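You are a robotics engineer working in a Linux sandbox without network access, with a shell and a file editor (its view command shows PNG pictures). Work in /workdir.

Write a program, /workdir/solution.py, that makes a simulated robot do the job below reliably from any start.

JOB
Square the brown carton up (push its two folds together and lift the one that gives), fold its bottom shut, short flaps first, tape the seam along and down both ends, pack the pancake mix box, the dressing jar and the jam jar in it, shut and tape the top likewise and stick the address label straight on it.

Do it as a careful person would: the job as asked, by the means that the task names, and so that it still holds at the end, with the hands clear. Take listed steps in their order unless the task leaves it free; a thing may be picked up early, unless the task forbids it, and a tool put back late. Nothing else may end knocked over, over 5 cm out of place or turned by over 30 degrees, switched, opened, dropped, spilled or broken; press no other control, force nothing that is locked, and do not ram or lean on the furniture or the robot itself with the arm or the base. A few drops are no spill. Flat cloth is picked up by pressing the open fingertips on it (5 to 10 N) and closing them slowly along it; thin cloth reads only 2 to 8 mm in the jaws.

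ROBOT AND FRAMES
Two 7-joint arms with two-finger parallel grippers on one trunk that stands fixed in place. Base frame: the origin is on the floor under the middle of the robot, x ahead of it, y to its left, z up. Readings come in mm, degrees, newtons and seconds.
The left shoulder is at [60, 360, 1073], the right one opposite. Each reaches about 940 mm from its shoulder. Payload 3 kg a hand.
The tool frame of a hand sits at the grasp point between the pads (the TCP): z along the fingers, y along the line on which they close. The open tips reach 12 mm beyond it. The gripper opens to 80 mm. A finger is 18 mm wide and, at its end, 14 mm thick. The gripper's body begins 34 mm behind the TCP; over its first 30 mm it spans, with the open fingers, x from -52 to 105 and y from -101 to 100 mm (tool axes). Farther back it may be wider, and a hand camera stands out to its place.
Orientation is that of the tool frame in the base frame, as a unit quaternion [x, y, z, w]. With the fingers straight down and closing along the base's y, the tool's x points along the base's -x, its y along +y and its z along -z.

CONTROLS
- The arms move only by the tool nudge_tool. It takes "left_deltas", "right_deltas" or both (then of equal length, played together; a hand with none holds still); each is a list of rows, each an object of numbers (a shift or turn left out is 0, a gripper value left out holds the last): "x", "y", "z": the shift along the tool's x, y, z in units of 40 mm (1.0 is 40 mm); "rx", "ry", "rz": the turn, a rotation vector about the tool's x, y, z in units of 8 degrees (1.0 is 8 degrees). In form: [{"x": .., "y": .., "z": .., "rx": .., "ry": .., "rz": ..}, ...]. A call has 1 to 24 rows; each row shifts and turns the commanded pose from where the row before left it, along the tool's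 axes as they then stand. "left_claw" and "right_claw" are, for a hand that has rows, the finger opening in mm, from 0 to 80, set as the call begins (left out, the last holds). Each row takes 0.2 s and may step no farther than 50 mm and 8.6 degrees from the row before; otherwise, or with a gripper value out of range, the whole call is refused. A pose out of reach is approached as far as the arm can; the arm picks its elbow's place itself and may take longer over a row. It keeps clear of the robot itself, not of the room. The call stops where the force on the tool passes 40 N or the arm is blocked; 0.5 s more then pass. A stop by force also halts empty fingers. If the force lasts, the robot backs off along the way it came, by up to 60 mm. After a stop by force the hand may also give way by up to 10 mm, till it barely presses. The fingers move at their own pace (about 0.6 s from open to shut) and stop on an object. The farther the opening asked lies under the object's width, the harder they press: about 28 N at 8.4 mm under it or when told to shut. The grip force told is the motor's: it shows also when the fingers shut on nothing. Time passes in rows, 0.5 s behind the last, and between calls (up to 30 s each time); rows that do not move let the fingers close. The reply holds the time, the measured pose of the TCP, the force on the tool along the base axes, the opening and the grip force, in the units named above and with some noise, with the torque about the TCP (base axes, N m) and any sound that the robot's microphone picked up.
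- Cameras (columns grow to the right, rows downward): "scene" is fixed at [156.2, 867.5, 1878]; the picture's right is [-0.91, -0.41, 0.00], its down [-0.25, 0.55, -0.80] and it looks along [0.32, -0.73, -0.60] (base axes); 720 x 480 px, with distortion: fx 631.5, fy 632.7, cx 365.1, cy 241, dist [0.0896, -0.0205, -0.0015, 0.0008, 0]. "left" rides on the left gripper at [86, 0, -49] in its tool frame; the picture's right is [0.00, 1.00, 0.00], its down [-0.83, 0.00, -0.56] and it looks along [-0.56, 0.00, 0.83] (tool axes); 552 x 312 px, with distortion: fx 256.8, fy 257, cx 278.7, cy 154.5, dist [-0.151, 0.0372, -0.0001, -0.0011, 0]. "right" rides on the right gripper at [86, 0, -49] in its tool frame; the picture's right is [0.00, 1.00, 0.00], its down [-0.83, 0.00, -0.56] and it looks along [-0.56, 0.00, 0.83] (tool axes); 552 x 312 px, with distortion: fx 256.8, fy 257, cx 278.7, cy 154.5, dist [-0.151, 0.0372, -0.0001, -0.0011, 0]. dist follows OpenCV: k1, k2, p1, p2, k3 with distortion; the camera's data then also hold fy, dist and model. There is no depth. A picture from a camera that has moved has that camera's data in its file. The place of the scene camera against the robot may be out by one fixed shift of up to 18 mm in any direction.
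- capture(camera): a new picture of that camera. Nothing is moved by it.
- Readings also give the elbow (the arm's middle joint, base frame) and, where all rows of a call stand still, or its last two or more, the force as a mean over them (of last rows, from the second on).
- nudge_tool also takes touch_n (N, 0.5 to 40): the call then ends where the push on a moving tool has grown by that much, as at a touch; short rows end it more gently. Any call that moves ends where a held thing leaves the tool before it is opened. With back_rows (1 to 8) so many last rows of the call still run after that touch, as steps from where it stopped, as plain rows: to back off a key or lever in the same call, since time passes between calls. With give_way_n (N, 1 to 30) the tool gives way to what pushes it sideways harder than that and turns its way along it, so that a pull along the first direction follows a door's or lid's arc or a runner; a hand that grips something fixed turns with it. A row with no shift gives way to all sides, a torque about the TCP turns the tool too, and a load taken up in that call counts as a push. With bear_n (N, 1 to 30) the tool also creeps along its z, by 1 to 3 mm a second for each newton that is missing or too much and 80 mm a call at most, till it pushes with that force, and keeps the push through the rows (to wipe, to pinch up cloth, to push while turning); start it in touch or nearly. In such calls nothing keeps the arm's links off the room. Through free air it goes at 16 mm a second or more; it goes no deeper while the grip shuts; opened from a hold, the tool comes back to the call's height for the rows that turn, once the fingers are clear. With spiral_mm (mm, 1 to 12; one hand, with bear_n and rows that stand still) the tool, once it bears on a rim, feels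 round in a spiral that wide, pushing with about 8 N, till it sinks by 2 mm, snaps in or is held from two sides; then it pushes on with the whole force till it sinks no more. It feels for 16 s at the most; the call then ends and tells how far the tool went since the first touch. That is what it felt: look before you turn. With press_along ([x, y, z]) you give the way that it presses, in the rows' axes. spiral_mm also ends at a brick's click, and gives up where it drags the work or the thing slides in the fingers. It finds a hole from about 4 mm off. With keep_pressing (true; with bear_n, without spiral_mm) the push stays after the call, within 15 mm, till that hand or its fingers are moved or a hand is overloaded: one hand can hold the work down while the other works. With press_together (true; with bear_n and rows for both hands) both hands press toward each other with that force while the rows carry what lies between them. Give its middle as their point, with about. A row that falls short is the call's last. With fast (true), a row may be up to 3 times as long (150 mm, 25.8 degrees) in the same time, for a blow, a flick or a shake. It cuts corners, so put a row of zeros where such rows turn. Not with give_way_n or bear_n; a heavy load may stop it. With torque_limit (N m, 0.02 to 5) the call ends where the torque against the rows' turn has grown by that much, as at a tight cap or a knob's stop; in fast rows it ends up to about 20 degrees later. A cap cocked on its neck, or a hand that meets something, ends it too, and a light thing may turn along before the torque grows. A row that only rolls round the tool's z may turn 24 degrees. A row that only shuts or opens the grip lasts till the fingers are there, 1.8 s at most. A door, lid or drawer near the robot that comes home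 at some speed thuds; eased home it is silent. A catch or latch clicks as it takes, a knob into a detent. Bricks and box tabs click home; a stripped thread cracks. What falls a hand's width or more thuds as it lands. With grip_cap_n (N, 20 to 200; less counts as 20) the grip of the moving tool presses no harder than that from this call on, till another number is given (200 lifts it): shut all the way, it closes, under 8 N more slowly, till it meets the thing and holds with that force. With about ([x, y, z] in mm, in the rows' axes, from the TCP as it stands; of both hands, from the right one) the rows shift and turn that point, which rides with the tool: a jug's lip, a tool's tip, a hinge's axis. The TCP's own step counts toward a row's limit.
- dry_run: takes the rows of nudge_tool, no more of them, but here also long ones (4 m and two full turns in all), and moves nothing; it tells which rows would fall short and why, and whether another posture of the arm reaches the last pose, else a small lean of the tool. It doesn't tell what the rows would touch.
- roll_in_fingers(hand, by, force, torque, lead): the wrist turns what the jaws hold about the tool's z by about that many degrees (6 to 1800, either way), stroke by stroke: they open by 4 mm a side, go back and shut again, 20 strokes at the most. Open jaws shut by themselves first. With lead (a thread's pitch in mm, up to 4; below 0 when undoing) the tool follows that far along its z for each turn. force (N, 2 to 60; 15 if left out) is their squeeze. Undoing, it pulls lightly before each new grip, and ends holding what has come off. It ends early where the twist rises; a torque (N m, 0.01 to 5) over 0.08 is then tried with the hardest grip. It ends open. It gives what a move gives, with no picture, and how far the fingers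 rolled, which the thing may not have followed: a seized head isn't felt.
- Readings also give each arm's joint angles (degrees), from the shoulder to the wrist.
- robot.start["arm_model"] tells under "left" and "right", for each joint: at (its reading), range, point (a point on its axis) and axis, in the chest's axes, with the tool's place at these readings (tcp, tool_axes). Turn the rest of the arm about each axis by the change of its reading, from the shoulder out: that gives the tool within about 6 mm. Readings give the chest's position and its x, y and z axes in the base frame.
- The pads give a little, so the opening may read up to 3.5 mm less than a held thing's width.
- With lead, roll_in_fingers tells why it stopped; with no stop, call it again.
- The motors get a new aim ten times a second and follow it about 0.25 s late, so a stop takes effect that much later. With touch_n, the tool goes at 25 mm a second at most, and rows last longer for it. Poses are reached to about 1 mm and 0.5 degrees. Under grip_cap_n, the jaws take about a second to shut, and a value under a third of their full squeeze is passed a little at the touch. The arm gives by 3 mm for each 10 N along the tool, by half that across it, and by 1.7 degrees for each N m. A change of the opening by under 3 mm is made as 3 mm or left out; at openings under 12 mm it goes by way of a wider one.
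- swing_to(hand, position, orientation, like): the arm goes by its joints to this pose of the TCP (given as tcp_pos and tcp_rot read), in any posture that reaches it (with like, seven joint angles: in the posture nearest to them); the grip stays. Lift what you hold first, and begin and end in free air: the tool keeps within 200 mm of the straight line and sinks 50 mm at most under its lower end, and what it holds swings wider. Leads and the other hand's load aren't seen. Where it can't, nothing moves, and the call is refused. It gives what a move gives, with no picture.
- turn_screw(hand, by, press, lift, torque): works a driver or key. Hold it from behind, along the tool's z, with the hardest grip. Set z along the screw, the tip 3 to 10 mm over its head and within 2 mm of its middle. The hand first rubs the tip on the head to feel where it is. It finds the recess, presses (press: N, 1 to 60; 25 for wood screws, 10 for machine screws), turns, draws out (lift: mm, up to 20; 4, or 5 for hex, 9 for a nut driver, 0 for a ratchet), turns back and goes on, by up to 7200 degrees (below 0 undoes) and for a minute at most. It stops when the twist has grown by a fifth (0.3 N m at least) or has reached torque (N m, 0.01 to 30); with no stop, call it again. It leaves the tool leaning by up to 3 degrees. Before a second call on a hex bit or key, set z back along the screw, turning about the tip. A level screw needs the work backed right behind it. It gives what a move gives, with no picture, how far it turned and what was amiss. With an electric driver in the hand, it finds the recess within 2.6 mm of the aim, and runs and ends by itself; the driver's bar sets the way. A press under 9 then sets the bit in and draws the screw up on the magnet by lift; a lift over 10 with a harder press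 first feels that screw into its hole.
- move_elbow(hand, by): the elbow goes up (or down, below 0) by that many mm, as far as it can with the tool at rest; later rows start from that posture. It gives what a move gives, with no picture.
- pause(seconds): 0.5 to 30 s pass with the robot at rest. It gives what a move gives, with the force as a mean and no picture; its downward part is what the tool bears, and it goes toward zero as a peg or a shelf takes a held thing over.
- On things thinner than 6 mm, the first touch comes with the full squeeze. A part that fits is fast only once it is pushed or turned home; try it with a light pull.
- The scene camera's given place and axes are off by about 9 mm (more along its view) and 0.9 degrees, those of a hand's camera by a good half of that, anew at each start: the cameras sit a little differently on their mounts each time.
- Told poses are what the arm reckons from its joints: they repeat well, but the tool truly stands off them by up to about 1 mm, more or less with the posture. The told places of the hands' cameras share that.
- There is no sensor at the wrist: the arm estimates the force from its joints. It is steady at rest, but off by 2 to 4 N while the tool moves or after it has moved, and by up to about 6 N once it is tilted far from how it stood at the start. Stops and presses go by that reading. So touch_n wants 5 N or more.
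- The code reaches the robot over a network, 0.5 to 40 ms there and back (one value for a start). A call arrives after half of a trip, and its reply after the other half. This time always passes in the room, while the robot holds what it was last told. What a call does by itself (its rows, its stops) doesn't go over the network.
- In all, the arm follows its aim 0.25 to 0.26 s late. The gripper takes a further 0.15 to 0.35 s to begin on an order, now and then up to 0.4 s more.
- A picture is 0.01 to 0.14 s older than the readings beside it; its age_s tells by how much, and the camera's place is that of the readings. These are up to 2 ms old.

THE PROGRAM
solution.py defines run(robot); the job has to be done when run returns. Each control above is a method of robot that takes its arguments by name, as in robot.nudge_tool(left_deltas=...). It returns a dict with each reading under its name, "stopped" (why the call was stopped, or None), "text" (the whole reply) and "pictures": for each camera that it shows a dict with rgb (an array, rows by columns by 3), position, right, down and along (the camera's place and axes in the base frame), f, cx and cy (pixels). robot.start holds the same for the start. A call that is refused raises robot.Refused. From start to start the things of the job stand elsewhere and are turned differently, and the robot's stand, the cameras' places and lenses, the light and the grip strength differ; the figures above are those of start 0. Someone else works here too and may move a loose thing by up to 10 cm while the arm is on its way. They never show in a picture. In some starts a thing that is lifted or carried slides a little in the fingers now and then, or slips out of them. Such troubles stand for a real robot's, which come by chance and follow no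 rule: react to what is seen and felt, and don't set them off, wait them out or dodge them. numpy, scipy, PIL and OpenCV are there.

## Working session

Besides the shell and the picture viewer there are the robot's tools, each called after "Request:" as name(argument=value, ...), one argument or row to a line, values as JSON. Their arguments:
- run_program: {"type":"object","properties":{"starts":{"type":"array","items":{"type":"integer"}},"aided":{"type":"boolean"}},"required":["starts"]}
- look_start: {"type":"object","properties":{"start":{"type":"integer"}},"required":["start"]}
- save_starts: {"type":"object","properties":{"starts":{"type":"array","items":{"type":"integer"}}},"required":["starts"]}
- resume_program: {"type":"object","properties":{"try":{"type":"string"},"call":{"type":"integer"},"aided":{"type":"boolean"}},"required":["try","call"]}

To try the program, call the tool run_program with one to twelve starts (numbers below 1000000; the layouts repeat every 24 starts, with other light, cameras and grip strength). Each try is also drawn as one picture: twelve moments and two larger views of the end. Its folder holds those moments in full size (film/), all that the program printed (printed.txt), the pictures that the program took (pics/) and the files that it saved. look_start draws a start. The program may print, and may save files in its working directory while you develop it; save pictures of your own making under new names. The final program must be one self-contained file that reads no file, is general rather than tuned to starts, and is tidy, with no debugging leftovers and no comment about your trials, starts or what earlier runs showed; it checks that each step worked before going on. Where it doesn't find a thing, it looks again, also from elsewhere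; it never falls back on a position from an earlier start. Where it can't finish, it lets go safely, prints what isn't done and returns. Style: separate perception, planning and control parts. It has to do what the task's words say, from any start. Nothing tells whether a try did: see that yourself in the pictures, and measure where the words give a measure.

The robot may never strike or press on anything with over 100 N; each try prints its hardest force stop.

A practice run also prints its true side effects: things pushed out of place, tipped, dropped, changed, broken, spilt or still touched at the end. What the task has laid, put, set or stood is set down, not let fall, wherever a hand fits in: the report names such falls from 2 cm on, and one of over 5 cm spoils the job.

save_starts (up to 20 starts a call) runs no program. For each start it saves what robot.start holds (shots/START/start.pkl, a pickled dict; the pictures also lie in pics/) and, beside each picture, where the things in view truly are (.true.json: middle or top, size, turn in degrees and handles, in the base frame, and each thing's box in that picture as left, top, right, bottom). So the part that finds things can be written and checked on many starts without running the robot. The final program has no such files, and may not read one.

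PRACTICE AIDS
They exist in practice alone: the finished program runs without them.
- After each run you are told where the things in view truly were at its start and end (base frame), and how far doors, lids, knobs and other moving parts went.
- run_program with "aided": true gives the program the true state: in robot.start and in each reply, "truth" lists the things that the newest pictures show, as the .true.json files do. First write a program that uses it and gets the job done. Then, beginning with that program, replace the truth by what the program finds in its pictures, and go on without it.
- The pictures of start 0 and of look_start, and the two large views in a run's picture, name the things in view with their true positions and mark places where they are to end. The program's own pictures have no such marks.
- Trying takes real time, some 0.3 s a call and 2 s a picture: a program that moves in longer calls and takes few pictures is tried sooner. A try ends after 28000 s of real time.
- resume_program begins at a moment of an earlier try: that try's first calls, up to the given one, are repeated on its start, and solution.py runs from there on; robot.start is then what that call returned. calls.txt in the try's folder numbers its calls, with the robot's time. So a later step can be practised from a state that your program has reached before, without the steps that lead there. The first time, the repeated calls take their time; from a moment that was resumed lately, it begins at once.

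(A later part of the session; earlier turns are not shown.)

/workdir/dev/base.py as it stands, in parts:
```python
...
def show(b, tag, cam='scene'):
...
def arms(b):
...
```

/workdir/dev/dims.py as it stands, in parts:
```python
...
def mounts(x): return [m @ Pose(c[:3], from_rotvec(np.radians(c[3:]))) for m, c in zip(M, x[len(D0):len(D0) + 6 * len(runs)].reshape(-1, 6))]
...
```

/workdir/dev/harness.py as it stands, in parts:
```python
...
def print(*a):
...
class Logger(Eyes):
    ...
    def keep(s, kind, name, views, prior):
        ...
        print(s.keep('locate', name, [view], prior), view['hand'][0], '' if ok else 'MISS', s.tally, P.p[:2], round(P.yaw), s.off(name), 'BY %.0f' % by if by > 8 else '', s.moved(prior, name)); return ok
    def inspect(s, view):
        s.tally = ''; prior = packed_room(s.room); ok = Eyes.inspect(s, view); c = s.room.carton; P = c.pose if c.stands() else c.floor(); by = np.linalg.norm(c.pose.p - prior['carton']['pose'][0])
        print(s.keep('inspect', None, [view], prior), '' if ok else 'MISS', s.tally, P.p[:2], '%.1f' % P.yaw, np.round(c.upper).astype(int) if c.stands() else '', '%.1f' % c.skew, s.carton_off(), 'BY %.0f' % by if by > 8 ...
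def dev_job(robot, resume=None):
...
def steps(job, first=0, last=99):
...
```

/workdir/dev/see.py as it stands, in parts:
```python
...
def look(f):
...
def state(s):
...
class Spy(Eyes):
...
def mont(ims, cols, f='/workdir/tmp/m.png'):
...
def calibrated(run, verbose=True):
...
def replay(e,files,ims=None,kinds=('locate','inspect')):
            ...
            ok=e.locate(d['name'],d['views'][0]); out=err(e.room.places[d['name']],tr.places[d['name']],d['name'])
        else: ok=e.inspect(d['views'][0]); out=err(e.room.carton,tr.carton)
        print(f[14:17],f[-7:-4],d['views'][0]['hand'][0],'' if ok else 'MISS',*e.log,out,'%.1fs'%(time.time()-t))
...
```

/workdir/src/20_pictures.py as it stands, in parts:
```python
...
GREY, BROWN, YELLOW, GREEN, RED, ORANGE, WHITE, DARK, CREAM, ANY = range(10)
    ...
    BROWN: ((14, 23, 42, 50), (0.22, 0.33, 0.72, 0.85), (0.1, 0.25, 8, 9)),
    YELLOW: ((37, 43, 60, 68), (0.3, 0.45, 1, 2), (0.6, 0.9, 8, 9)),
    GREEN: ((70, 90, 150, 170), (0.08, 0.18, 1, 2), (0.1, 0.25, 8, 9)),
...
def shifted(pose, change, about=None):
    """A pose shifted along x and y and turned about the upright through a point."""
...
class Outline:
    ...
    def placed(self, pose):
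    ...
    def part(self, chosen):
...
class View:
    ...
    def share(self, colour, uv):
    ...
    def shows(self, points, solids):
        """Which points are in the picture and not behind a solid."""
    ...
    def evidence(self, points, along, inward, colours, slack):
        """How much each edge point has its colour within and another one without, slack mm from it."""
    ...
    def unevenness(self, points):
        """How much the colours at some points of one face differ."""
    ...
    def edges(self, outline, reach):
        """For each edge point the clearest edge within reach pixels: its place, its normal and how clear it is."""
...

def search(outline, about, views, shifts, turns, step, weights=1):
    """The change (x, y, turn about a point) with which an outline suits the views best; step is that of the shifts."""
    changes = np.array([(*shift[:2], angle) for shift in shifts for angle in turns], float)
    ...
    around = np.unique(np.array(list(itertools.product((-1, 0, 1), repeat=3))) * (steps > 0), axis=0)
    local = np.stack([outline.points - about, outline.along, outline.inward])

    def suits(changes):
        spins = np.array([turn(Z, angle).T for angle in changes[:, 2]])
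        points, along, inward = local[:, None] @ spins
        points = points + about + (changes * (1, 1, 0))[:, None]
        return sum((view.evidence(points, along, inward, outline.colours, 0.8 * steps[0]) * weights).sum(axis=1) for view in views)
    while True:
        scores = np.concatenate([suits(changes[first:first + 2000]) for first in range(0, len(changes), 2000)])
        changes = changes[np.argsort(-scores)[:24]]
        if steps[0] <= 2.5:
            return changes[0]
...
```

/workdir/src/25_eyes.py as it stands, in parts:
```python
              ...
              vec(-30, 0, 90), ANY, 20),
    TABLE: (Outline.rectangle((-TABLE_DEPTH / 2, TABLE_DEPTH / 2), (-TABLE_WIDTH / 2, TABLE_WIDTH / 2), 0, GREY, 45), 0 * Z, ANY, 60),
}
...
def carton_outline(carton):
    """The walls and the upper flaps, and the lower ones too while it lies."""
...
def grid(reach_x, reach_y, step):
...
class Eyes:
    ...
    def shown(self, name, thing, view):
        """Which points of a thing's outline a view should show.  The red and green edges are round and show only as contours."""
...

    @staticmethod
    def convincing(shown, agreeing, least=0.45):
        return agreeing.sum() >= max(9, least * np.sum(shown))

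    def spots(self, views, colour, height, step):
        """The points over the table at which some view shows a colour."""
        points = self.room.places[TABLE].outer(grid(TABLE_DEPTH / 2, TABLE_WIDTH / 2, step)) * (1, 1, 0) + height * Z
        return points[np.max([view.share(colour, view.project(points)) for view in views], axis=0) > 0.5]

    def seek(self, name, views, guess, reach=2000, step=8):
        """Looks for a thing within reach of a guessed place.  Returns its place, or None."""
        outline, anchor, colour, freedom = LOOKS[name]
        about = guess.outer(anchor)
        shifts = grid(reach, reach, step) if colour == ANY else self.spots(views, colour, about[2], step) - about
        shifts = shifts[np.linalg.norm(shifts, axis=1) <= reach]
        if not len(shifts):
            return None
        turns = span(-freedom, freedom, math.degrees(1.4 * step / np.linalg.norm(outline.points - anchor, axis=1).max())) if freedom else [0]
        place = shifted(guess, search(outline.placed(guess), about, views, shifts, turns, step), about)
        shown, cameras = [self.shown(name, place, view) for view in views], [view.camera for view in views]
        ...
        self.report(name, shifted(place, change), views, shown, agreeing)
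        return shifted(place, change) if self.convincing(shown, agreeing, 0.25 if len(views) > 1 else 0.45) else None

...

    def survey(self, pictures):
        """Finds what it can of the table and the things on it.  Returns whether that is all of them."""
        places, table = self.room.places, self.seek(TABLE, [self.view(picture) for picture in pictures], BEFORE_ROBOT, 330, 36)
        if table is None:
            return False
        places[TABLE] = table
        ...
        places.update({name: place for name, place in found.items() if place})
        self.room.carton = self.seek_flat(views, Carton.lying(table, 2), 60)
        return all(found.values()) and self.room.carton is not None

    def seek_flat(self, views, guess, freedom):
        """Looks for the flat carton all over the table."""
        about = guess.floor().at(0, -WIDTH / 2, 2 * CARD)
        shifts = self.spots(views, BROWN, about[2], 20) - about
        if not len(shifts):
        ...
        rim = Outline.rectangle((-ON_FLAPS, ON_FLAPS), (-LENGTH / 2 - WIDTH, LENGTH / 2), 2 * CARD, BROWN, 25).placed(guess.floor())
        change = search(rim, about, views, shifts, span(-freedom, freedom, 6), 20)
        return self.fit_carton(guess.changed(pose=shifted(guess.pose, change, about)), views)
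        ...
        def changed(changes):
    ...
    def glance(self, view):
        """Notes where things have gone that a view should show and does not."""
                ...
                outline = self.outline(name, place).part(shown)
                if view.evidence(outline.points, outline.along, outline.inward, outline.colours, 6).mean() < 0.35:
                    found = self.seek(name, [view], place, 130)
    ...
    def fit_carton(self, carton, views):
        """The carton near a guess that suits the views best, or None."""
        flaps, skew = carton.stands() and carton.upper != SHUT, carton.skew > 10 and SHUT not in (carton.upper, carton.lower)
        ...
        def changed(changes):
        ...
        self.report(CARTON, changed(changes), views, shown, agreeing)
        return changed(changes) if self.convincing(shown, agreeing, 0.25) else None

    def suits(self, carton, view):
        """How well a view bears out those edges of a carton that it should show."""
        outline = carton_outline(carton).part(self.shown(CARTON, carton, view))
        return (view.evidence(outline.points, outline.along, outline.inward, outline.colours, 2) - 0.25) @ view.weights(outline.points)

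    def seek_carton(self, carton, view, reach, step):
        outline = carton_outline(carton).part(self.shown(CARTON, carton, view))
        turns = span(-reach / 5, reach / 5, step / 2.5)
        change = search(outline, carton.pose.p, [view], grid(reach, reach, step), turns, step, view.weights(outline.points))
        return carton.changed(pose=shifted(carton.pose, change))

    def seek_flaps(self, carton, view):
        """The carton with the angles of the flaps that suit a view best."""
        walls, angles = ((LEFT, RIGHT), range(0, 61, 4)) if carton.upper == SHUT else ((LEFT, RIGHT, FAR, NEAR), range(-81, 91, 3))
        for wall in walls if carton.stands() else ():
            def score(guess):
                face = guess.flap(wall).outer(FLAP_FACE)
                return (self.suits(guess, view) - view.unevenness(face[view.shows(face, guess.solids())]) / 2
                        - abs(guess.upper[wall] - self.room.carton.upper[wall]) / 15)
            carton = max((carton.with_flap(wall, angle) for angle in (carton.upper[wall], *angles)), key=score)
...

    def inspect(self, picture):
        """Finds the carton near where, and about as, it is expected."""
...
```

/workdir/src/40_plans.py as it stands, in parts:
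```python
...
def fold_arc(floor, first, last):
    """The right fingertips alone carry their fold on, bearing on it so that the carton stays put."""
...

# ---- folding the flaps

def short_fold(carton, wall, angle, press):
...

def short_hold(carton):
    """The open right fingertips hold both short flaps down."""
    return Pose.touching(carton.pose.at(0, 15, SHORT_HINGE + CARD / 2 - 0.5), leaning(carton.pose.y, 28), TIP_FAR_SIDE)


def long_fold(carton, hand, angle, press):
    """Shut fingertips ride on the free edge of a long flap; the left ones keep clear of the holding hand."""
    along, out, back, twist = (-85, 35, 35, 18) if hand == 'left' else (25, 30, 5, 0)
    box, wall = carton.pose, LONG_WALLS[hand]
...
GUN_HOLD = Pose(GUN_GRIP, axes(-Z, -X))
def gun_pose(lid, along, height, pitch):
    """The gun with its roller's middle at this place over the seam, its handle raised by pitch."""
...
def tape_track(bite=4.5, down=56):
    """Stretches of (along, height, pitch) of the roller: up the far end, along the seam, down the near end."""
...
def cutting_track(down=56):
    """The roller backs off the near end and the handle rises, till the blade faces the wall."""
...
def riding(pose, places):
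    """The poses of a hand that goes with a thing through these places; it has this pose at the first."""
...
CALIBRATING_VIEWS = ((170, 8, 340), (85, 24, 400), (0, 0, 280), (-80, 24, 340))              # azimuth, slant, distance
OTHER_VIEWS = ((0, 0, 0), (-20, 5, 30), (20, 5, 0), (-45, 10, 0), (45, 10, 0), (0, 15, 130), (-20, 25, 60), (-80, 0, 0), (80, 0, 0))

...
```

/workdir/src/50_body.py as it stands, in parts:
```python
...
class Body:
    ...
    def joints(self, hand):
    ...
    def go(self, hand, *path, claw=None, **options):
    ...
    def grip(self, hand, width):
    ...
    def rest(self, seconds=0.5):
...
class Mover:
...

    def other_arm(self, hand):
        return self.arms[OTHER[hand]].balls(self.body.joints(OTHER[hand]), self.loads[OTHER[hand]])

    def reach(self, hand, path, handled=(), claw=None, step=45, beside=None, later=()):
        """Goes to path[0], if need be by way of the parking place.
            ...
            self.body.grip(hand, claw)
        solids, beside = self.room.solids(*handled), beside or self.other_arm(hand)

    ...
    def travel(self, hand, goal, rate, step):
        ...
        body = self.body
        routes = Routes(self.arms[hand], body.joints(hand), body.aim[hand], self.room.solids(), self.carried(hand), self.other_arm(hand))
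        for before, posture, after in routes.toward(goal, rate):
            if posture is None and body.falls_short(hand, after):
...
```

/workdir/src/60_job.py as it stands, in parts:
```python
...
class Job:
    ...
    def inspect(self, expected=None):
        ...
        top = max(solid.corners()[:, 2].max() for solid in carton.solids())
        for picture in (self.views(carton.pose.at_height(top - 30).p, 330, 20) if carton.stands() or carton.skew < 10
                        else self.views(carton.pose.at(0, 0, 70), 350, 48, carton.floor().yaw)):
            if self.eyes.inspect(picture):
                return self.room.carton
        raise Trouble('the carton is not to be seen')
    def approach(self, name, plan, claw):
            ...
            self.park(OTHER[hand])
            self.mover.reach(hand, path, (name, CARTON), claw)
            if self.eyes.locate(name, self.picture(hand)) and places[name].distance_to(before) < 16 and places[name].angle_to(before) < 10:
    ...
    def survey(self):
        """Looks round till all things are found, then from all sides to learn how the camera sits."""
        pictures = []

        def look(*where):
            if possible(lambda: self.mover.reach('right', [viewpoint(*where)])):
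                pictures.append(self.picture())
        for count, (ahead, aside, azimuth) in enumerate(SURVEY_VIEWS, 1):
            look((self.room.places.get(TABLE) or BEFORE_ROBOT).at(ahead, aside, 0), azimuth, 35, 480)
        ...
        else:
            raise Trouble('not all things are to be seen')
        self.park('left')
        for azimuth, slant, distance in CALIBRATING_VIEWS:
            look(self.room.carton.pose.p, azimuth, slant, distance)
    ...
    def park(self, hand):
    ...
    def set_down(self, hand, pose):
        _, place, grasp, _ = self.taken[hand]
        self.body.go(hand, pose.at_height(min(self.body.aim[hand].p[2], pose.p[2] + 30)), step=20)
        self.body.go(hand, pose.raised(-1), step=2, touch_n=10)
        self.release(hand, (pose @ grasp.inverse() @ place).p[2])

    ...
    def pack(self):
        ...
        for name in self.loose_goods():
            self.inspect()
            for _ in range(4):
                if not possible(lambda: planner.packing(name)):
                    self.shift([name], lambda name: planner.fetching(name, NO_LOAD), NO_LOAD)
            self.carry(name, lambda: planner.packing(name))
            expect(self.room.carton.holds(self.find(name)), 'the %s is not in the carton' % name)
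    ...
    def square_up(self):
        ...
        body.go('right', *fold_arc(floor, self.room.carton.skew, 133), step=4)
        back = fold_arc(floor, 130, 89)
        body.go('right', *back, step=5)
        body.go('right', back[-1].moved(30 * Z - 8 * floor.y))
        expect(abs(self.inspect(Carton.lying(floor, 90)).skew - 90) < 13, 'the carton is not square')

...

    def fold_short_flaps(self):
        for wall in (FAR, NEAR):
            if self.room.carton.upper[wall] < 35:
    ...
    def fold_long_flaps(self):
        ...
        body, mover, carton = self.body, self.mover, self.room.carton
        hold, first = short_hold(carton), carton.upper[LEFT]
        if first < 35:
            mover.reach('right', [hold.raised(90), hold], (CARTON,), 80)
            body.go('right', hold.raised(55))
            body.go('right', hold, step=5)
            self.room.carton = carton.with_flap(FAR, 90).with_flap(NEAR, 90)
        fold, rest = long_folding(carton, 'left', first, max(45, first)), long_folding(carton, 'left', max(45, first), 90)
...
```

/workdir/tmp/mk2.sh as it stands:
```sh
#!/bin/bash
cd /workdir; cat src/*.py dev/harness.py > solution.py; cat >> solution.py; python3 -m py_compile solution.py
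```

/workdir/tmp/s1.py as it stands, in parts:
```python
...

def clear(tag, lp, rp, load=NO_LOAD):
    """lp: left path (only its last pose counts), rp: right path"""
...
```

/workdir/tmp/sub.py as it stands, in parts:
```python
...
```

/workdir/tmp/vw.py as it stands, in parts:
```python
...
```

```bash
cd /workdir; python3 - <<'E'
exec(open('/workdir/tmp/sub.py').read())
sub('src/40_plans.py', "else (25, 30, 5, 0)", "else (36, 30, 5, 0)")
s=open('tmp/s1.py').read()
s=s[:s.index('def clear(')]+'''
print(R.limits.T)
for z in (ON_FLAPS,ON_BOTTOM):
  for yaw in (-6,0,6):
   for dy in (25,0,-25):
    out=[]
    for dx in (-20,0,20,40):
     c=Carton(Pose.upright((648+dx,-215+dy,740+z),yaw)); lid=c.lid()
     far, top, near = ([gun_pose(lid, *stop) @ GUN_HOLD for stop in track] for track in tape_track()); cut = [gun_pose(lid, *stop) @ GUN_HOLD for stop in cutting_track()]
     P=far+top+near+cut; q=R.postures(P[0]); tr,m=R.follow(q,P)
     if m.max(initial=-99)<-50: out.append('   -      '); continue
     t=tr[:,m.argmax()]; M=np.minimum(t-R.limits[:,0],R.limits[:,1]-t); k,j=np.unravel_index(M.argmin(),M.shape)
     out.append('%3.0f j%d@%2d/%d'%(m.max(),j+1,k,len(t)))
    print(z,yaw,dy,*out)
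print(t[::4])
'''
open('tmp/s2.py','w').write(s)
E
OMP_NUM_THREADS=1 python3 tmp/s2.py
```

```text
[[-164.  -99. -164.   30. -164.  -33. -209.]
 [ 164.   99.  164.  174.  164.  179.  119.]]
126.0 -6 25   3 j4@37/59   6 j4@37/59   9 j4@37/59  13 j4@37/59
126.0 -6 0   3 j4@37/59   6 j4@37/59   9 j4@37/59  13 j4@37/59
126.0 -6 -25   4 j4@37/59   7 j4@37/59  10 j4@37/59  13 j4@37/59
126.0 0 25   7 j4@37/59  10 j4@37/59  13 j4@37/59  16 j4@38/59
126.0 0 0   8 j4@37/59  11 j4@37/59  14 j4@37/59  15 j4@ 0/59
126.0 0 -25  11 j4@37/59  13 j4@37/59  16 j4@37/59  13 j4@38/59
126.0 6 25  12 j4@37/59  15 j4@37/59  15 j4@ 0/59    -      
126.0 6 0  13 j4@38/59  16 j4@37/59  14 j4@38/59    -      
126.0 6 -25  15 j4@37/59  18 j4@37/59  13 j4@ 0/59    -      
52.25 -6 25   8 j4@35/59  11 j4@36/59  14 j4@36/59  17 j4@36/59
52.25 -6 0   8 j4@35/59  11 j4@36/59  14 j4@36/59  17 j4@36/59
52.25 -6 -25   9 j4@35/59  12 j4@36/59  15 j4@36/59  18 j4@36/59
52.25 0 25  12 j4@35/59  15 j4@36/59  18 j4@36/59  11 j4@ 0/59
52.25 0 0  13 j4@36/59  16 j4@36/59  19 j4@36/59   9 j2@47/59
52.25 0 -25  15 j4@36/59  18 j4@36/59  20 j4@36/59   5 j4@ 0/59
52.25 6 25  17 j4@35/59  20 j4@36/59  11 j4@ 0/59    -      
52.25 6 0  18 j4@36/59  21 j4@36/59   9 j4@ 0/59    -      
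52.25 6 -25  23 j4@36/59  22 j4@ 0/59   4 j4@ 0/59    -      
[[ -23.   88.   64.   34.   24.   88.   82.]
 [ -26.   84.   64.   41.   25.   86.   83.]
 [ -36.   78.   66.   59.   26.   79.   75.]
 [ -49.   73.   70.   80.   26.   71.   59.]
 [ -59.   70.   73.   96.   27.   66.   49.]
 [ -71.   68.   77.  114.   27.   61.   38.]
 [ -83.   68.   80.  128.   26.   58.   27.]
 [ -94.   69.   81.  141.   23.   55.   17.]
 [-105.   69.   81.  151.   19.   55.    7.]
 [-109.   74.   69.  156.    7.   54.  -17.]
 [-107.   80.   56.  152.   -6.   53.  -40.]
 [-104.   84.   51.  147.  -10.   53.  -48.]
 [-104.   85.   46.  146.  -12.   53.  -51.]
 [-105.   74.   59.  154.    2.   53.  -23.]
 [-101.   68.   72.  151.   18.   55.    6.]]
```

```bash
cd /workdir
cut -c1-150 runs/068_start7/log.txt | sed -n 4,22p; python3 tmp/vw.py 3 0.8 runs/068_start7/look00[2-7].pkl
```

```text
== 1 square_up 32 call 14
    2 t37 r MISS  panc 8/36 [639.2  47.1] 72 err(1.2 0.1 0.4)  
    3 t39 r MISS  panc 8/36 [639.2  47.1] 72 err(1.2 0.1 0.4)  
    4 t41 r MISS  panc 11/36 [639.2  47.1] 72 err(1.2 0.1 0.4)  
    5 t44 r MISS  panc 9/36 [639.2  47.1] 72 err(1.2 0.1 0.4)  
    6 t48 r   panc 36/36 [639.3  47.8] 72 err(1.3 0.8 0.4)  
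    7 t52 r   panc 28/36 [638.7  47.2] 72 err(0.7 0.2 0.4)  
    8 t69 r   dres 17/17 [617.5 -98. ] 1 err(0.5 1.0 0.0)  
    9 t72 r   dres 18/18 [618.2 -98.2] 1 err(1.2 0.8 0.0)  
    stopped stopped in row 1 (right hand): the held thing left the tool; the commanded pose is now the
  TROUBLE stopped in row 1 (right hand): the held thing left the tool; the commanded pose is now the measured one []
   10 t90 r   dres 17/17 [ 618.7 -100.1] 1 err(1.7 0.9 0.0)  
   11 t92 r   dres 17/17 [618.8 -99.8] 1 err(1.8 1.2 0.0)  
   12 t95 r   dres 19/19 [618.5 -99.7] 1 err(1.5 1.3 0.0)  
   13 t122   cart 236/318 [ 672.2 -215.9] -9.3  2.0 err[ 0.7  0.7 -0.2] true  skew 2.0  
   14 t124   cart 244/317 [ 672.1 -215.9] -9.3  2.0 err[ 0.6  0.6 -0.2] true  skew 2.0  
   15 t186   cart 316/371 [ 627.2 -325.6] 0.2  79.5 err[-0.1  1.9 -0.3] true  skew 80.3 BY 14 
== 2 stand_up 186 call 100
   16 t247   cart 237/387 [ 652.4 -211.1] -2.3 [-1  2  2 -3] 81.8 err[ 2.9  4.  -0.4] true 0 -0 -0 0 skew 79.4  
```

View /workdir/tmp/m.png

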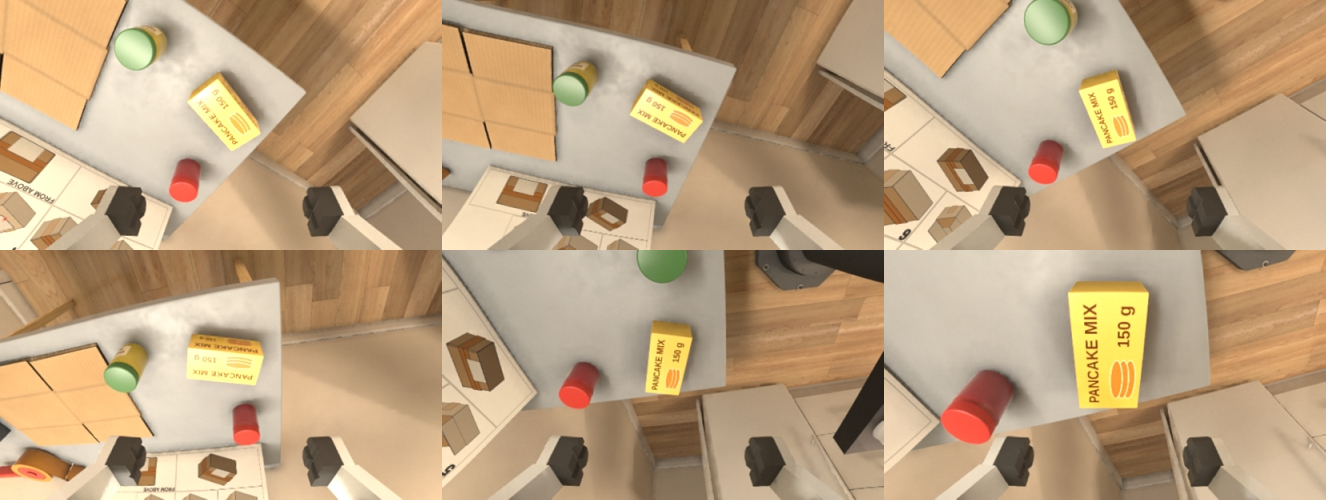

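```bash
cd /workdir; cat > tmp/t1.py <<'E'
exec(open('/workdir/dev/see.py').read())
for f in sorted(glob.glob('runs/068_start*/look*.pkl')):
    d=look(f)
    if d['kind']!='locate' or d['name']!=PANCAKE: continue
    e=Spy(state(d['prior'])); e.mounts['right']=Pose(*d['mount']); e.room.places[TABLE]=Pose((792,-331,740)); v=e.view(d['views'][0]); P=state(d['after']).places[PANCAKE]
    px=v.pixel(v.project(P.outer([(x,y,41) for x in (-49,-45,45,49) for y in (-23,-20,20,23)])))
    hsv=cv2.cvtColor(v.rgb,cv2.COLOR_RGB2HSV)[px]
    print(f[5:], np.round(np.percentile(hsv,[20,50,80],axis=0).T,2).round(2).tolist().__repr__()[:0], ['%.2f'%x for x in np.median(hsv,axis=0)], np.median(d['views'][0]['rgb'][px],axis=0))
E
python3 tmp/t1.py
```

```text
068_start15/look002.pkl  ['54.29', '0.45', '1.48'] [255.  236.5 128.5]
068_start15/look003.pkl  ['45.65', '0.60', '1.62'] [231.5 193.   84. ]
068_start18/look002.pkl  ['58.62', '0.42', '1.48'] [255.  235.  131.5]
068_start18/look003.pkl  ['50.54', '0.57', '1.48'] [254.  212.5  95. ]
068_start20/look002.pkl  ['55.83', '0.41', '1.49'] [253.  235.5 136.5]
068_start20/look003.pkl  ['49.31', '0.53', '1.35'] [233.5 201.5 100. ]
068_start3/look002.pkl  ['53.69', '0.41', '1.50'] [217.  202.  116.5]
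068_start3/look003.pkl  ['45.66', '0.61', '1.56'] [201.5 168.   73.5]
068_start3/look004.pkl  ['53.28', '0.44', '1.48'] [209.  191.5 107. ]
068_start3/look005.pkl  ['56.51', '0.38', '1.52'] [219.  206.5 125.5]
068_start3/look006.pkl  ['49.38', '0.52', '1.31'] [226.  194.5 100. ]
068_start7/look002.pkl  ['72.46', '0.27', '1.17'] [255. 255. 169.]
068_start7/look003.pkl  ['67.25', '0.33', '1.36'] [255.  252.5 149.5]
068_start7/look004.pkl  ['67.59', '0.40', '1.32'] [255.  255.  136.5]
068_start7/look005.pkl  ['71.60', '0.28', '1.19'] [255.  255.  166.5]
068_start7/look006.pkl  ['55.71', '0.49', '1.40'] [255. 232. 111.]
068_start7/look007.pkl  ['61.43', '0.52', '1.28'] [255.  243.5 107. ]
```

```bash
cd /workdir; python3 - <<'E'
exec(open('/workdir/tmp/sub.py').read())
sub('src/20_pictures.py', "YELLOW: ((37, 43, 60, 68), (0.3, 0.45, 1, 2), (0.6, 0.9, 8, 9)),", "YELLOW: ((37, 43, 76, 84), (0.17, 0.27, 1, 2), (0.6, 0.9, 8, 9)),")
sub('src/25_eyes.py', """    def survey(self, pictures):
        \"\"\"Finds what it can of the table and the things on it.  Returns whether that is all of them.\"\"\"
        places, table = self.room.places, self.seek(TABLE, [self.view(picture) for picture in pictures], BEFORE_ROBOT, 330, 36)
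        if table is None:
""", """    @staticmethod
    def greyest(views, step=12):
        \"\"\"The place at which the table would cover most of the grey that the views show, and least else.\"\"\"
        choices, points = [], grid(600, 816, step).reshape(1 + 1200 // step, -1, 3)
        for yaw in span(-60, 60, 3):
            frame = Pose.upright(BEFORE_ROBOT.p, yaw)
            pixels = [view.project(frame.outer(points)) for view in views]
            grey, seen = (sum(view.share(colour, uv) for view, uv in zip(views, pixels)) for colour in (GREY, ANY))
            covered = cv2.blur((grey - 0.3 * seen) / np.maximum(seen, 1), (TABLE_WIDTH // step, TABLE_DEPTH // step))
            choices.append((covered.max(), frame @ Pose(points.reshape(-1, 3)[covered.argmax()])))
        return max(choices, key=lambda choice: choice[0])[1]

    def survey(self, pictures):
        \"\"\"Finds what it can of the table and the things on it.  Returns whether that is all of them.\"\"\"
        views = [self.view(picture) for picture in pictures]
        places, table = self.room.places, self.seek(TABLE, views, self.greyest(views), 36, 12)
        if table is None:
""")
sub('src/25_eyes.py', "GREY, 45), 0 * Z, ANY, 60),", "GREY, 45), 0 * Z, ANY, 4),")
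E
cat > tmp/t2.py <<'E'
exec(open('/workdir/dev/see.py').read())
ims=[]
for f in sorted(glob.glob('runs/0[6-9]*/look00[12].pkl')):
    d=look(f)
    if d['kind']!='calibrate': continue
    e=Spy(Room()); vs=[e.view(p) for p in d['views'][:3 if len(d['views'])>5 else 2]]; t=time.time(); g=e.greyest(vs); t=time.time()-t; e.log=[]; s=e.seek(TABLE,vs,g,36,12)
    print(f[5:-12], g.p[:2], round(g.yaw), s and (s.p[:2], round(s.yaw,1)), e.log, '%.1f'%t)
    P=BEFORE_ROBOT.outer(grid(600,816,6).reshape(201,-1,3)); px=[v.project(P) for v in vs]
    grey, seen = (sum(v.share(c, uv) for v, uv in zip(vs, px)) for c in (GREY, ANY))
    im=np.dstack([grey/np.maximum(seen,1)*255]*3).astype(np.uint8); im[seen==0]=(80,0,0)
    c=((s or g).outer(block((-250,250),(-467,467),(0,0)).corners()[[0,2,6,4]])-P[0,0])/6; cv2.polylines(im,[c[:,1::-1].astype(np.int32)],True,(0,0,255)); ims.append(im[::-1,::-1])
mont(ims,4)
E
python3 tmp/t2.py
```

```text
065_start10 [ 792. -332.] 0 (array([ 793.8, -331.3]), -0.2) ['tabl 73/126'] 0.2
065_start19 [ 780. -332.] 0 (array([ 782.9, -326.1]), 0.6) ['tabl 63/128'] 0.2
065_start21 [ 792. -320.] 0 (array([ 789.7, -314.3]), 0.7) ['tabl 67/131'] 0.2
068_start11 [ 792. -332.] 0 (array([ 798. , -330.2]), 0.1) ['tabl 62/127'] 0.3
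068_start15 [ 792. -344.] 0 (array([ 794.2, -321.8]), -0.0) ['tabl 52/128'] 0.3
068_start18 [ 792. -332.] 0 (array([ 794.5, -338.9]), 0.1) ['tabl 35/95'] 0.2
068_start20 [ 792. -332.] 0 (array([ 800.3, -321.9]), 0.1) ['tabl 69/128'] 0.2
068_start3 [ 792. -344.] 0 (array([ 793.9, -331. ]), 0.2) ['tabl 46/129'] 0.3
068_start7 [ 792. -332.] 0 (array([ 790.9, -323.6]), 0.3) ['tabl 82/128'] 0.3
```

View /workdir/tmp/m.png

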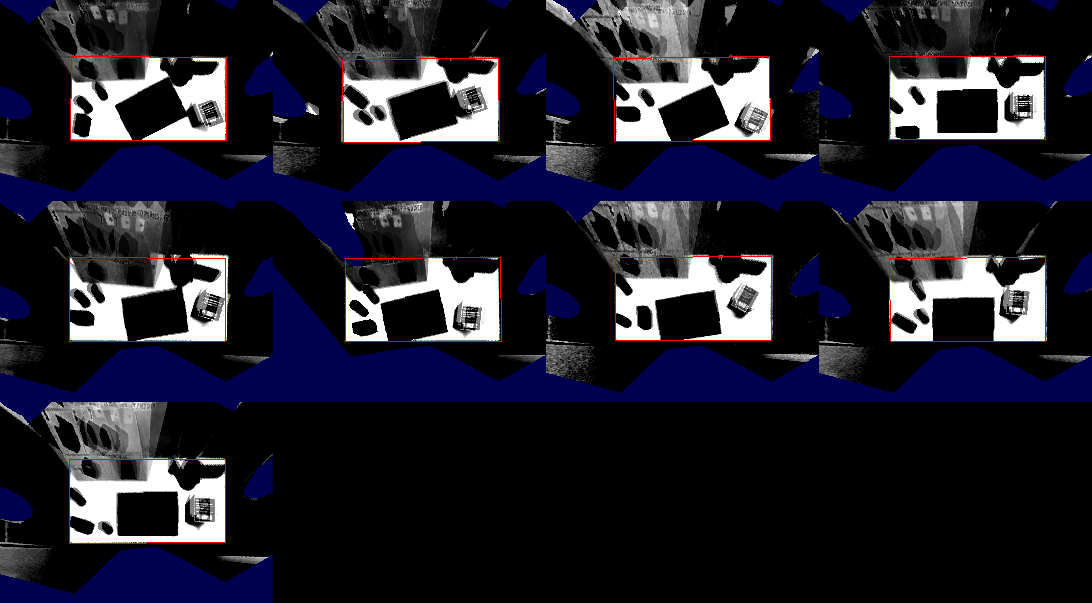

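```bash
cd /workdir; python3 - <<'E'
exec(open('/workdir/tmp/sub.py').read())
f='src/25_eyes.py'
sub(f, '''        return max(choices, key=lambda choice: choice[0])[1]
''', '''        share, place = max(choices, key=lambda choice: choice[0])
        return place if share > 0.05 else None
''')
sub(f, '''    def greyest(views, step=12):
        """The place at which the table would cover most of the grey that the views show, and least else."""''',
'''    def seek_table(views, step=12):
        """The place at which the table would cover most of the grey that the views show, and least else; or None."""''')
sub(f, '''        views = [self.view(picture) for picture in pictures]
        places, table = self.room.places, self.seek(TABLE, views, self.greyest(views), 36, 12)
        if table is None:
            return False
        places[TABLE] = table
        views = [self.view(picture) for picture in pictures]
        found = {LEAFLET: self.seek(LEAFLET, views, table @ Pose((TABLE_DEPTH / 2 - 70, TABLE_WIDTH / 4, 0)), 130, 16)}
        found.update({name: self.seek(name, views, table) for name in (FEEDER, GUN, *GOODS)})
        places.update({name: place for name, place in found.items() if place})
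        self.room.carton = self.seek_flat(views, Carton.lying(table, 2), 60)
        return all(found.values()) and self.room.carton is not None
''', '''        room, table = self.room, self.seek_table([self.view(picture) for picture in pictures])
        if table is None:
            return False
        room.places.clear()
        room.places[TABLE] = table
        views = [self.view(picture) for picture in pictures]
        for name in (LEAFLET, FEEDER, GUN, *GOODS):
            place = (self.seek(name, views, table @ Pose((TABLE_DEPTH / 2 - 70, TABLE_WIDTH / 4, 0)), 130, 16) if name == LEAFLET
                     else self.seek(name, views, table))
            if place:
                room.places[name] = place
        room.carton = self.seek_flat(views, Carton.lying(table, 2), 60)
        return len(room.places) == len(SHAPES) and room.carton is not None
''')
sub(f, '''    def spots(self, views, colour, height, step):
        """The points over the table at which some view shows a colour."""
        points = self.room.places[TABLE].outer(grid(TABLE_DEPTH / 2, TABLE_WIDTH / 2, step)) * (1, 1, 0) + height * Z
        return points[np.max([view.share(colour, view.project(points)) for view in views], axis=0) > 0.5]
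''', '''    def spots(self, name, views, colour, height, step):
        """The points over the table, and not on other things, at which some view shows a thing's colour."""
        points = self.room.places[TABLE].outer(grid(TABLE_DEPTH / 2, TABLE_WIDTH / 2, step)) * (1, 1, 0) + height * Z
        points = points[np.max([view.share(colour, view.project(points)) for view in views], axis=0) > 0.5]
        return points[clearance(points[:, None] - 20 * Z, self.room.solids(name, TABLE, CARTON)) > 0]
''')
sub(f, "self.spots(views, colour, about[2], step)", "self.spots(name, views, colour, about[2], step)")
sub(f, "self.spots(views, BROWN, about[2], 20)", "self.spots(CARTON, views, BROWN, about[2], 20)")
sub(f, "GREY, 45), 0 * Z, ANY, 4),", "GREY, 45), 0 * Z, ANY, 0),")
# several views of the carton
sub(f, '''        """The carton near a guess that suits the views best, or None."""''', '''        """The carton near a guess that suits the views best, and the share of its edges that they bear out."""''')
sub(f, '''        return changed(changes) if self.convincing(shown, agreeing, 0.25) else None

    def suits(self, carton, view):
        """How well a view bears out those edges of a carton that it should show."""
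        outline = carton_outline(carton).part(self.shown(CARTON, carton, view))
        return (view.evidence(outline.points, outline.along, outline.inward, outline.colours, 2) - 0.25) @ view.weights(outline.points)

    def seek_carton(self, carton, view, reach, step):
        outline = carton_outline(carton).part(self.shown(CARTON, carton, view))
        turns = span(-reach / 5, reach / 5, step / 2.5)
        change = search(outline, carton.pose.p, [view], grid(reach, reach, step), turns, step, view.weights(outline.points))
        return carton.changed(pose=shifted(carton.pose, change))

    def seek_flaps(self, carton, view):
        """The carton with the angles of the flaps that suit a view best."""
''', '''        return changed(changes), agreeing.sum() / max(40, np.sum(shown))

    def suits(self, carton, views):
        """How well the views bear out those edges of a carton that they should show."""
        outlines = [carton_outline(carton).part(self.shown(CARTON, carton, view)) for view in views]
        return sum((view.evidence(*vars(outline).values(), 2) - 0.25) @ view.weights(outline.points) for view, outline in zip(views, outlines))

    def seek_carton(self, carton, views, reach, step):
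        outlines = [carton_outline(carton).part(self.shown(CARTON, carton, view)) for view in views]
        sights = [(view, outline, view.weights(outline.points)) for view, outline in zip(views, outlines)]
        change = search(sights, carton.pose.p, grid(reach, reach, step), span(-reach / 5, reach / 5, step / 2.5), step)
        return carton.changed(pose=shifted(carton.pose, change))

    def seek_flaps(self, carton, views):
        """The carton with the angles of the flaps that suit the views best."""
''')
sub(f, '''                return (self.suits(guess, view) - view.unevenness(face[view.shows(face, guess.solids())]) / 2
''', '''                return (self.suits(guess, views) - sum(view.unevenness(face[view.shows(face, guess.solids())]) for view in views) / 2
''')
s=open(f).read()
s=s[:s.index('    def inspect(self, picture):')]+'''    def inspect(self, pictures):
        """Finds the carton near where, and about as, it is expected.  One picture is enough only if it shows it so."""
        carton, views = self.room.carton, [self.view(picture) for picture in pictures]
        if carton.skew < 10:
            found, share = self.seek_flat(views, carton, 30)
        else:
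            skews = range(2, 135, 11) if not carton.stands() else [carton.skew] if SHUT in (carton.upper, carton.lower) else (80, 88, 96)
            guesses = [self.seek_carton(carton.sheared(skew), views, 110, 10) for skew in skews]
            guess = max(guesses, key=lambda guess: self.suits(guess, views) - abs(guess.skew - carton.skew) / 10)
            found, share = self.fit_carton(self.seek_carton(self.seek_flaps(guess, views), views, 10, 5), views)
        plain = found.pose.distance_to(carton.pose) < 15 and np.abs(np.subtract(found.upper, carton.upper)).max() < 15
        if share < (0.4 if len(views) > 1 else 0.62) or not plain and len(views) == 1:
            return False
        self.room.carton = found
        self.glance(views[-1])
        return True
'''
open(f,'w').write(s)
sub(f, '''        if not len(shifts):
            return None
        rim = ''', '''        if not len(shifts):
            return guess, 0
        rim = ''')
sub(f, "change = search(rim, about, views, shifts, span(-freedom, freedom, 6), 20)", "change = search([(view, rim, 1) for view in views], about, shifts, span(-freedom, freedom, 6), 20)")
sub(f, "search(outline.placed(guess), about, views, shifts, turns, step), about)", "search([(view, outline.placed(guess), 1) for view in views], about, shifts, turns, step), about)")
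sub(f, '''        room.carton = self.seek_flat(views, Carton.lying(table, 2), 60)
        return len(room.places) == len(SHAPES) and room.carton is not None
''', '''        room.carton, share = self.seek_flat(views, Carton.lying(table, 2), 60)
        return len(room.places) == len(SHAPES) and share > 0.25
''')
sub(f, "view.evidence(outline.points, outline.along, outline.inward, outline.colours, 6)", "view.evidence(*vars(outline).values(), 6)")
sub(f, '''    @staticmethod
    def convincing(shown, agreeing, least=0.45):
        return agreeing.sum() >= max(9, least * np.sum(shown))

''', '')
sub(f, "if self.convincing(shown, agreeing, 0.25 if len(views) > 1 else 0.45) else None", "if agreeing.sum() >= max(9, (0.25 if len(views) > 1 else 0.45) * np.sum(shown)) else None")
f='src/20_pictures.py'
sub(f, '''def search(outline, about, views, shifts, turns, step, weights=1):
    """The change (x, y, turn about a point) with which an outline suits the views best; step is that of the shifts."""''',
'''def search(sights, about, shifts, turns, step):
    """The change (x, y, turn about a point) with which a thing suits the views best.

    sights lists each view with the thing's outline and the weights of its points; step is that of the shifts."""''')
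sub(f, '''    local = np.stack([outline.points - about, outline.along, outline.inward])

    def suits(changes):
        spins = np.array([turn(Z, angle).T for angle in changes[:, 2]])
        points, along, inward = local[:, None] @ spins
        points = points + about + (changes * (1, 1, 0))[:, None]
        return sum((view.evidence(points, along, inward, outline.colours, 0.8 * steps[0]) * weights).sum(axis=1) for view in views)
''', '''
    def suits(changes):
        spins, total = np.array([turn(Z, angle).T for angle in changes[:, 2]]), 0
        for view, outline, weights in sights:
            points, along, inward = np.stack([outline.points - about, outline.along, outline.inward])[:, None] @ spins
            points = points + about + (changes * (1, 1, 0))[:, None]
            total += (view.evidence(points, along, inward, outline.colours, 0.8 * steps[0]) * weights).sum(axis=1)
        return total
''')
f='src/40_plans.py'
sub(f, "OTHER_VIEWS = ((0, 0, 0), (-20, 5, 30), (20, 5, 0), (-45, 10, 0), (45, 10, 0), (0, 15, 130),", "OTHER_VIEWS = ((0, 0, 0), (45, 10, 0), (-45, 10, 0), (-20, 5, 30), (20, 5, 0), (0, 15, 130),")
sub(f, '''def short_hold(carton):
    """The open right fingertips hold both short flaps down."""
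    return Pose.touching(carton.pose.at(0, 15, SHORT_HINGE + CARD / 2 - 0.5), leaning(carton.pose.y, 28), TIP_FAR_SIDE)
''', '''def short_hold(carton, angle):
    """The right fingertips on the free edges of both short flaps, and the opening with which they keep to the edges."""
    height = SHORT_HINGE + FLAP * cos(angle) + CARD / 2 * sin(angle) - 0.5
    return (Pose.touching(carton.pose.at(0, 15, height), leaning(carton.pose.y, 28), TIP_FAR_SIDE),
            ramp(angle, (55, 65, 75, 90), (80, 68, 60, 56)))
''')
sub(f, '''# ---- folding the flaps
''', '''def flap_slide(carton, goal, camera):
    """A hand comes down on the edge of the right flap of the standing carton, and slides the carton by it."""
    flap = carton.flap(RIGHT)
    pinch = Pose(flap.at(0, 0, FLAP - 10), axes(-flap.z, camera * flap.x))
    return [pinch.backed(50)] + riding(pinch, [carton.pose, carton.pose.raised(1), goal.raised(1)])


# ---- folding the flaps
''')
f='src/50_body.py'
sub(f, '''    def other_arm(self, hand):
        return self.arms[OTHER[hand]].balls(self.body.joints(OTHER[hand]), self.loads[OTHER[hand]])
''', '''    def other_arm(self, hand, spare=0):
        middles, radii = self.arms[OTHER[hand]].balls(self.body.joints(OTHER[hand]), self.carried(OTHER[hand]))
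        return middles, radii + spare
''')
sub(f, "beside or self.other_arm(hand)", "beside or self.other_arm(hand, 6 if len(path) > 1 else 25)")
sub(f, "self.carried(hand), self.other_arm(hand))\n        for", "self.carried(hand), self.other_arm(hand, 6))\n        for")
f='src/60_job.py'
sub(f, '''        for picture in (self.views(carton.pose.at_height(top - 30).p, 330, 20) if carton.stands() or carton.skew < 10
                        else self.views(carton.pose.at(0, 0, 70), 350, 48, carton.floor().yaw)):
            if self.eyes.inspect(picture):
''', '''        pictures = []
        for picture in (self.views(carton.pose.at_height(top - 30).p, 330, 20) if carton.stands() or carton.skew < 10
                        else self.views(carton.pose.at(0, 0, 70), 350, 48, carton.floor().yaw)):
            pictures = pictures[-1:] + [picture]
            if self.eyes.inspect(pictures):
''')
sub(f, "self.mover.reach(hand, path, (name, CARTON), claw)", "self.mover.reach(hand, path, (name, CARTON) if self.room.carton.holds(path[-1]) else (name,), claw)")
sub(f, '''        pictures = []

        def look(*where):''', '''        pictures = []
        self.park('left')

        def look(*where):''')
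sub(f, '''            raise Trouble('not all things are to be seen')
        self.park('left')
''', '''            raise Trouble('not all things are to be seen')
''')
sub(f, '''        self.body.go(hand, pose.raised(-1), step=2, touch_n=10)
''', '''        expect(self.body.go(hand, pose.raised(-9), step=2, touch_n=8), 'there is nothing under the %s' % name)
''')
sub(f, "        _, place, grasp, _ = self.taken[hand]\n", "        name, place, grasp, _ = self.taken[hand]\n")
sub(f, '''        back = fold_arc(floor, 130, 89)
''', '''        body.rest(6)
        back = fold_arc(floor, 130, 92)
''')
sub(f, ".skew - 90) < 13,", ".skew - 90) < 7,")
sub(f, '''    def fold_short_flaps(self):
''', '''    def centre(self):
        """Slides the standing carton to its site, if it has wandered off and has a flap up to take it by."""
        body = self.body
        for _ in range(3):
            carton = self.room.carton
            goal = self.planner.site().at_height(carton.pose.p[2])
            if np.all(np.abs(goal.inner(carton.pose.p)) < (10, 18, 1)) and goal.angle_to(carton.pose) < 3.5 or abs(carton.upper[RIGHT]) > 25:
                return
            path = self.planner.best((flap_slide(carton, goal, camera) for camera in (1, -1)), CARTON)
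            self.mover.reach('right', path, (CARTON,), 30)
            body.go('right', path[1], step=8)
            expect(1 < body.grip('right', 0) < 7, 'the flap is not in the fingers')
            body.go('right', *path[2:], step=5, swivel=2)
            body.grip('right', 30)
            body.go('right', path[-1].backed(50))
            self.inspect(carton.changed(pose=goal))

    def fold_short_flaps(self):
''')
sub(f, '''        hold, first = short_hold(carton), carton.upper[LEFT]
        if first < 35:
            mover.reach('right', [hold.raised(90), hold], (CARTON,), 80)
            body.go('right', hold.raised(55))
            body.go('right', hold, step=5)
''', '''        (hold, _), first = short_hold(carton, 90), carton.upper[LEFT]
        if first < 35:
            mover.reach('right', [hold.raised(90), hold], (CARTON,), 80)
            body.go('right', hold.raised(65))
            for pose, opening in (short_hold(carton, angle) for angle in (54, 60, 66, 73, 81, 90)):
                body.go('right', pose, claw=opening, step=4)
''')
sub(f, '''        self.inspect()
        self.fold_short_flaps()
''', '''        self.inspect()
        self.centre()
        self.fold_short_flaps()
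        self.centre()
''')
f='dev/harness.py'
sub(f, "def inspect(s, view):", "def inspect(s, views):")
sub(f, "Eyes.inspect(s, view)", "Eyes.inspect(s, views)")
sub(f, "s.keep('inspect', None, [view], prior)", "s.keep('inspect', None, views, prior)")
sub('dev/see.py', "e.inspect(d['views'][0])", "e.inspect(d['views'])")
E
cat > tmp/t3.py <<'E'
exec(open('/workdir/dev/see.py').read())
for r in sorted(glob.glob('runs/068*')): calibrated(r)
E
python3 tmp/t3.py | cut -c1-220
```

```text
068_start11 True leaf 80/101 labe 51/84 tape 147/172 panc 65/72 dres 23/30 jam  23/29 cart 603/803
   tabl(0.0 -1.0 0.0) leaf(-1.7 1.3 0.2) labe(2.6 6.2 0.1) tape(-1.5 1.3 0.4) panc(4.6 -4.8 0.4) dres(0.6 1.4 0.0) jam (0.9 -1.7 0.0) (3.5 0.0 0.2)
   tabl(1.6 1.2 -0.0) leaf(0.1 -0.1 -0.0) labe(-0.0 -0.0 0.0) tape(0.0 -0.1 -0.0) panc(1.4 0.4 -0.1) dres(1.3 0.4 0.0) jam (1.5 0.5 0.0) (0.0 0.0 -0.0)
   mount [ 1.4 -1.5 -8.4] [-0.01, -0.15, 0.23] all 2287/2611 cpu 7.7 1.0
068_start15 True leaf 83/96 labe 76/84 tape 150/170 panc 54/72 dres 22/30 jam  23/30 cart 565/783
   tabl(0.0 -13.0 0.0) leaf(14.3 -3.9 -0.9) labe(2.9 -2.5 -0.7) tape(10.4 -5.6 -1.0) panc(5.5 6.9 1.6) dres(7.6 4.4 0.0) jam (11.1 5.5 0.0) (4.0 3.0 -0.4)
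   tabl(1.5 -2.7 -0.1) leaf(2.4 -2.8 -0.3) labe(-0.0 -0.0 -0.0) tape(0.7 -3.4 0.2) panc(1.2 -1.9 0.2) dres(1.9 -2.7 0.0) jam (1.9 -2.2 0.0) (0.0 -0.0 -0.0)
   mount [-3.3 -1.5  4.3] [0.37, 0.09, -0.5] all 2195/2595 cpu 8.1 1.1
068_start18 True leaf 48/81 labe 60/123 tape 139/166 panc 40/72 dres 19/30 jam  19/30 cart 523/828
   tabl(0.0 -1.0 0.0) leaf(-5.0 -1.5 0.3) labe(2.9 -4.0 1.0) tape(-1.7 -2.2 0.8) panc(-2.8 -8.1 -0.2) dres(-8.3 -0.6 0.0) jam (-6.8 -1.9 0.0) (1.8 -4.7 0.5)
   tabl(-0.9 1.9 0.2) leaf(0.1 0.0 -0.1) labe(0.0 -0.0 -0.0) tape(0.2 -0.0 0.0) panc(-2.1 0.4 -0.3) dres(-2.5 0.3 0.0) jam (-2.4 0.7 0.0) (-0.0 0.3 0.0)
   mount [ 3.5 -3.6 -6.5] [-0.16, 0.03, 0.34] all 1823/2210 cpu 7.5 0.9
068_start20 True leaf 79/101 labe 48/84 tape 114/166 panc 49/72 dres 26/31 jam  26/29 cart 541/767
   tabl(0.0 -1.0 0.0) leaf(23.8 1.3 0.2) labe(5.4 -2.6 0.2) tape(10.3 -5.0 0.3) panc(7.6 6.0 0.8) dres(6.8 5.6 0.0) jam (7.9 6.2 0.0) (9.1 -0.5 -0.0)
   tabl(-0.3 2.5 0.1) leaf(0.3 1.1 -0.4) labe(-1.7 2.1 0.2) tape(-0.0 -0.0 -0.0) panc(-0.4 1.2 0.3) dres(-0.9 1.9 0.0) jam (-0.5 1.4 0.0) (-0.0 0.0 -0.0)
   mount [ 3.6 -1.8 -7.1] [0.68, -0.37, -0.19] all 2152/2563 cpu 7.9 1.0
/068_start3 True leaf 75/104 labe 76/84 tape 170/175 panc 42/72 dres 21/31 jam  26/30 cart 581/756
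   tabl(0.0 -13.0 0.0) leaf(3.0 0.1 2.2) labe(5.2 -4.9 0.8) tape(7.2 -3.2 0.9) panc(-0.6 0.3 0.6) dres(-1.2 -3.0 0.0) jam (0.7 -1.3 0.0) (1.2 -3.3 0.6)
   tabl(-0.9 0.1 0.0) leaf(-0.0 0.0 -0.0) labe(-0.0 0.0 0.0) tape(-0.0 0.0 -0.0) panc(-0.4 -0.4 0.0) dres(-1.1 -0.9 0.0) jam (-1.7 -0.7 0.0) (0.0 -0.0 0.0)
   mount [ 4.1 -1.   2.2] [0.13, -0.16, 0.56] all 2273/2898 cpu 9.3 1.7
/068_start7 True leaf 85/101 labe 84/84 tape 169/172 panc 66/72 dres 32/33 jam  30/30 cart 655/788
   tabl(0.0 -1.0 0.0) leaf(-2.2 2.5 -0.3) labe(-2.2 3.2 0.1) tape(-3.3 3.6 -0.4) panc(-1.9 4.1 0.7) dres(-2.0 0.9 0.0) jam (-3.1 2.1 0.0) (-3.2 2.2 0.4)
   tabl(2.4 1.5 0.1) leaf(2.1 1.0 0.1) labe(-0.0 -0.0 0.0) tape(0.1 -0.1 0.0) panc(1.3 0.2 0.4) dres(1.5 0.3 0.0) jam (1.0 0.5 0.0) (0.0 0.0 -0.0)
   mount [0.4 1.  2.4] [-0.18, -0.39, -0.08] all 2151/2588 cpu 7.3 1.0
```

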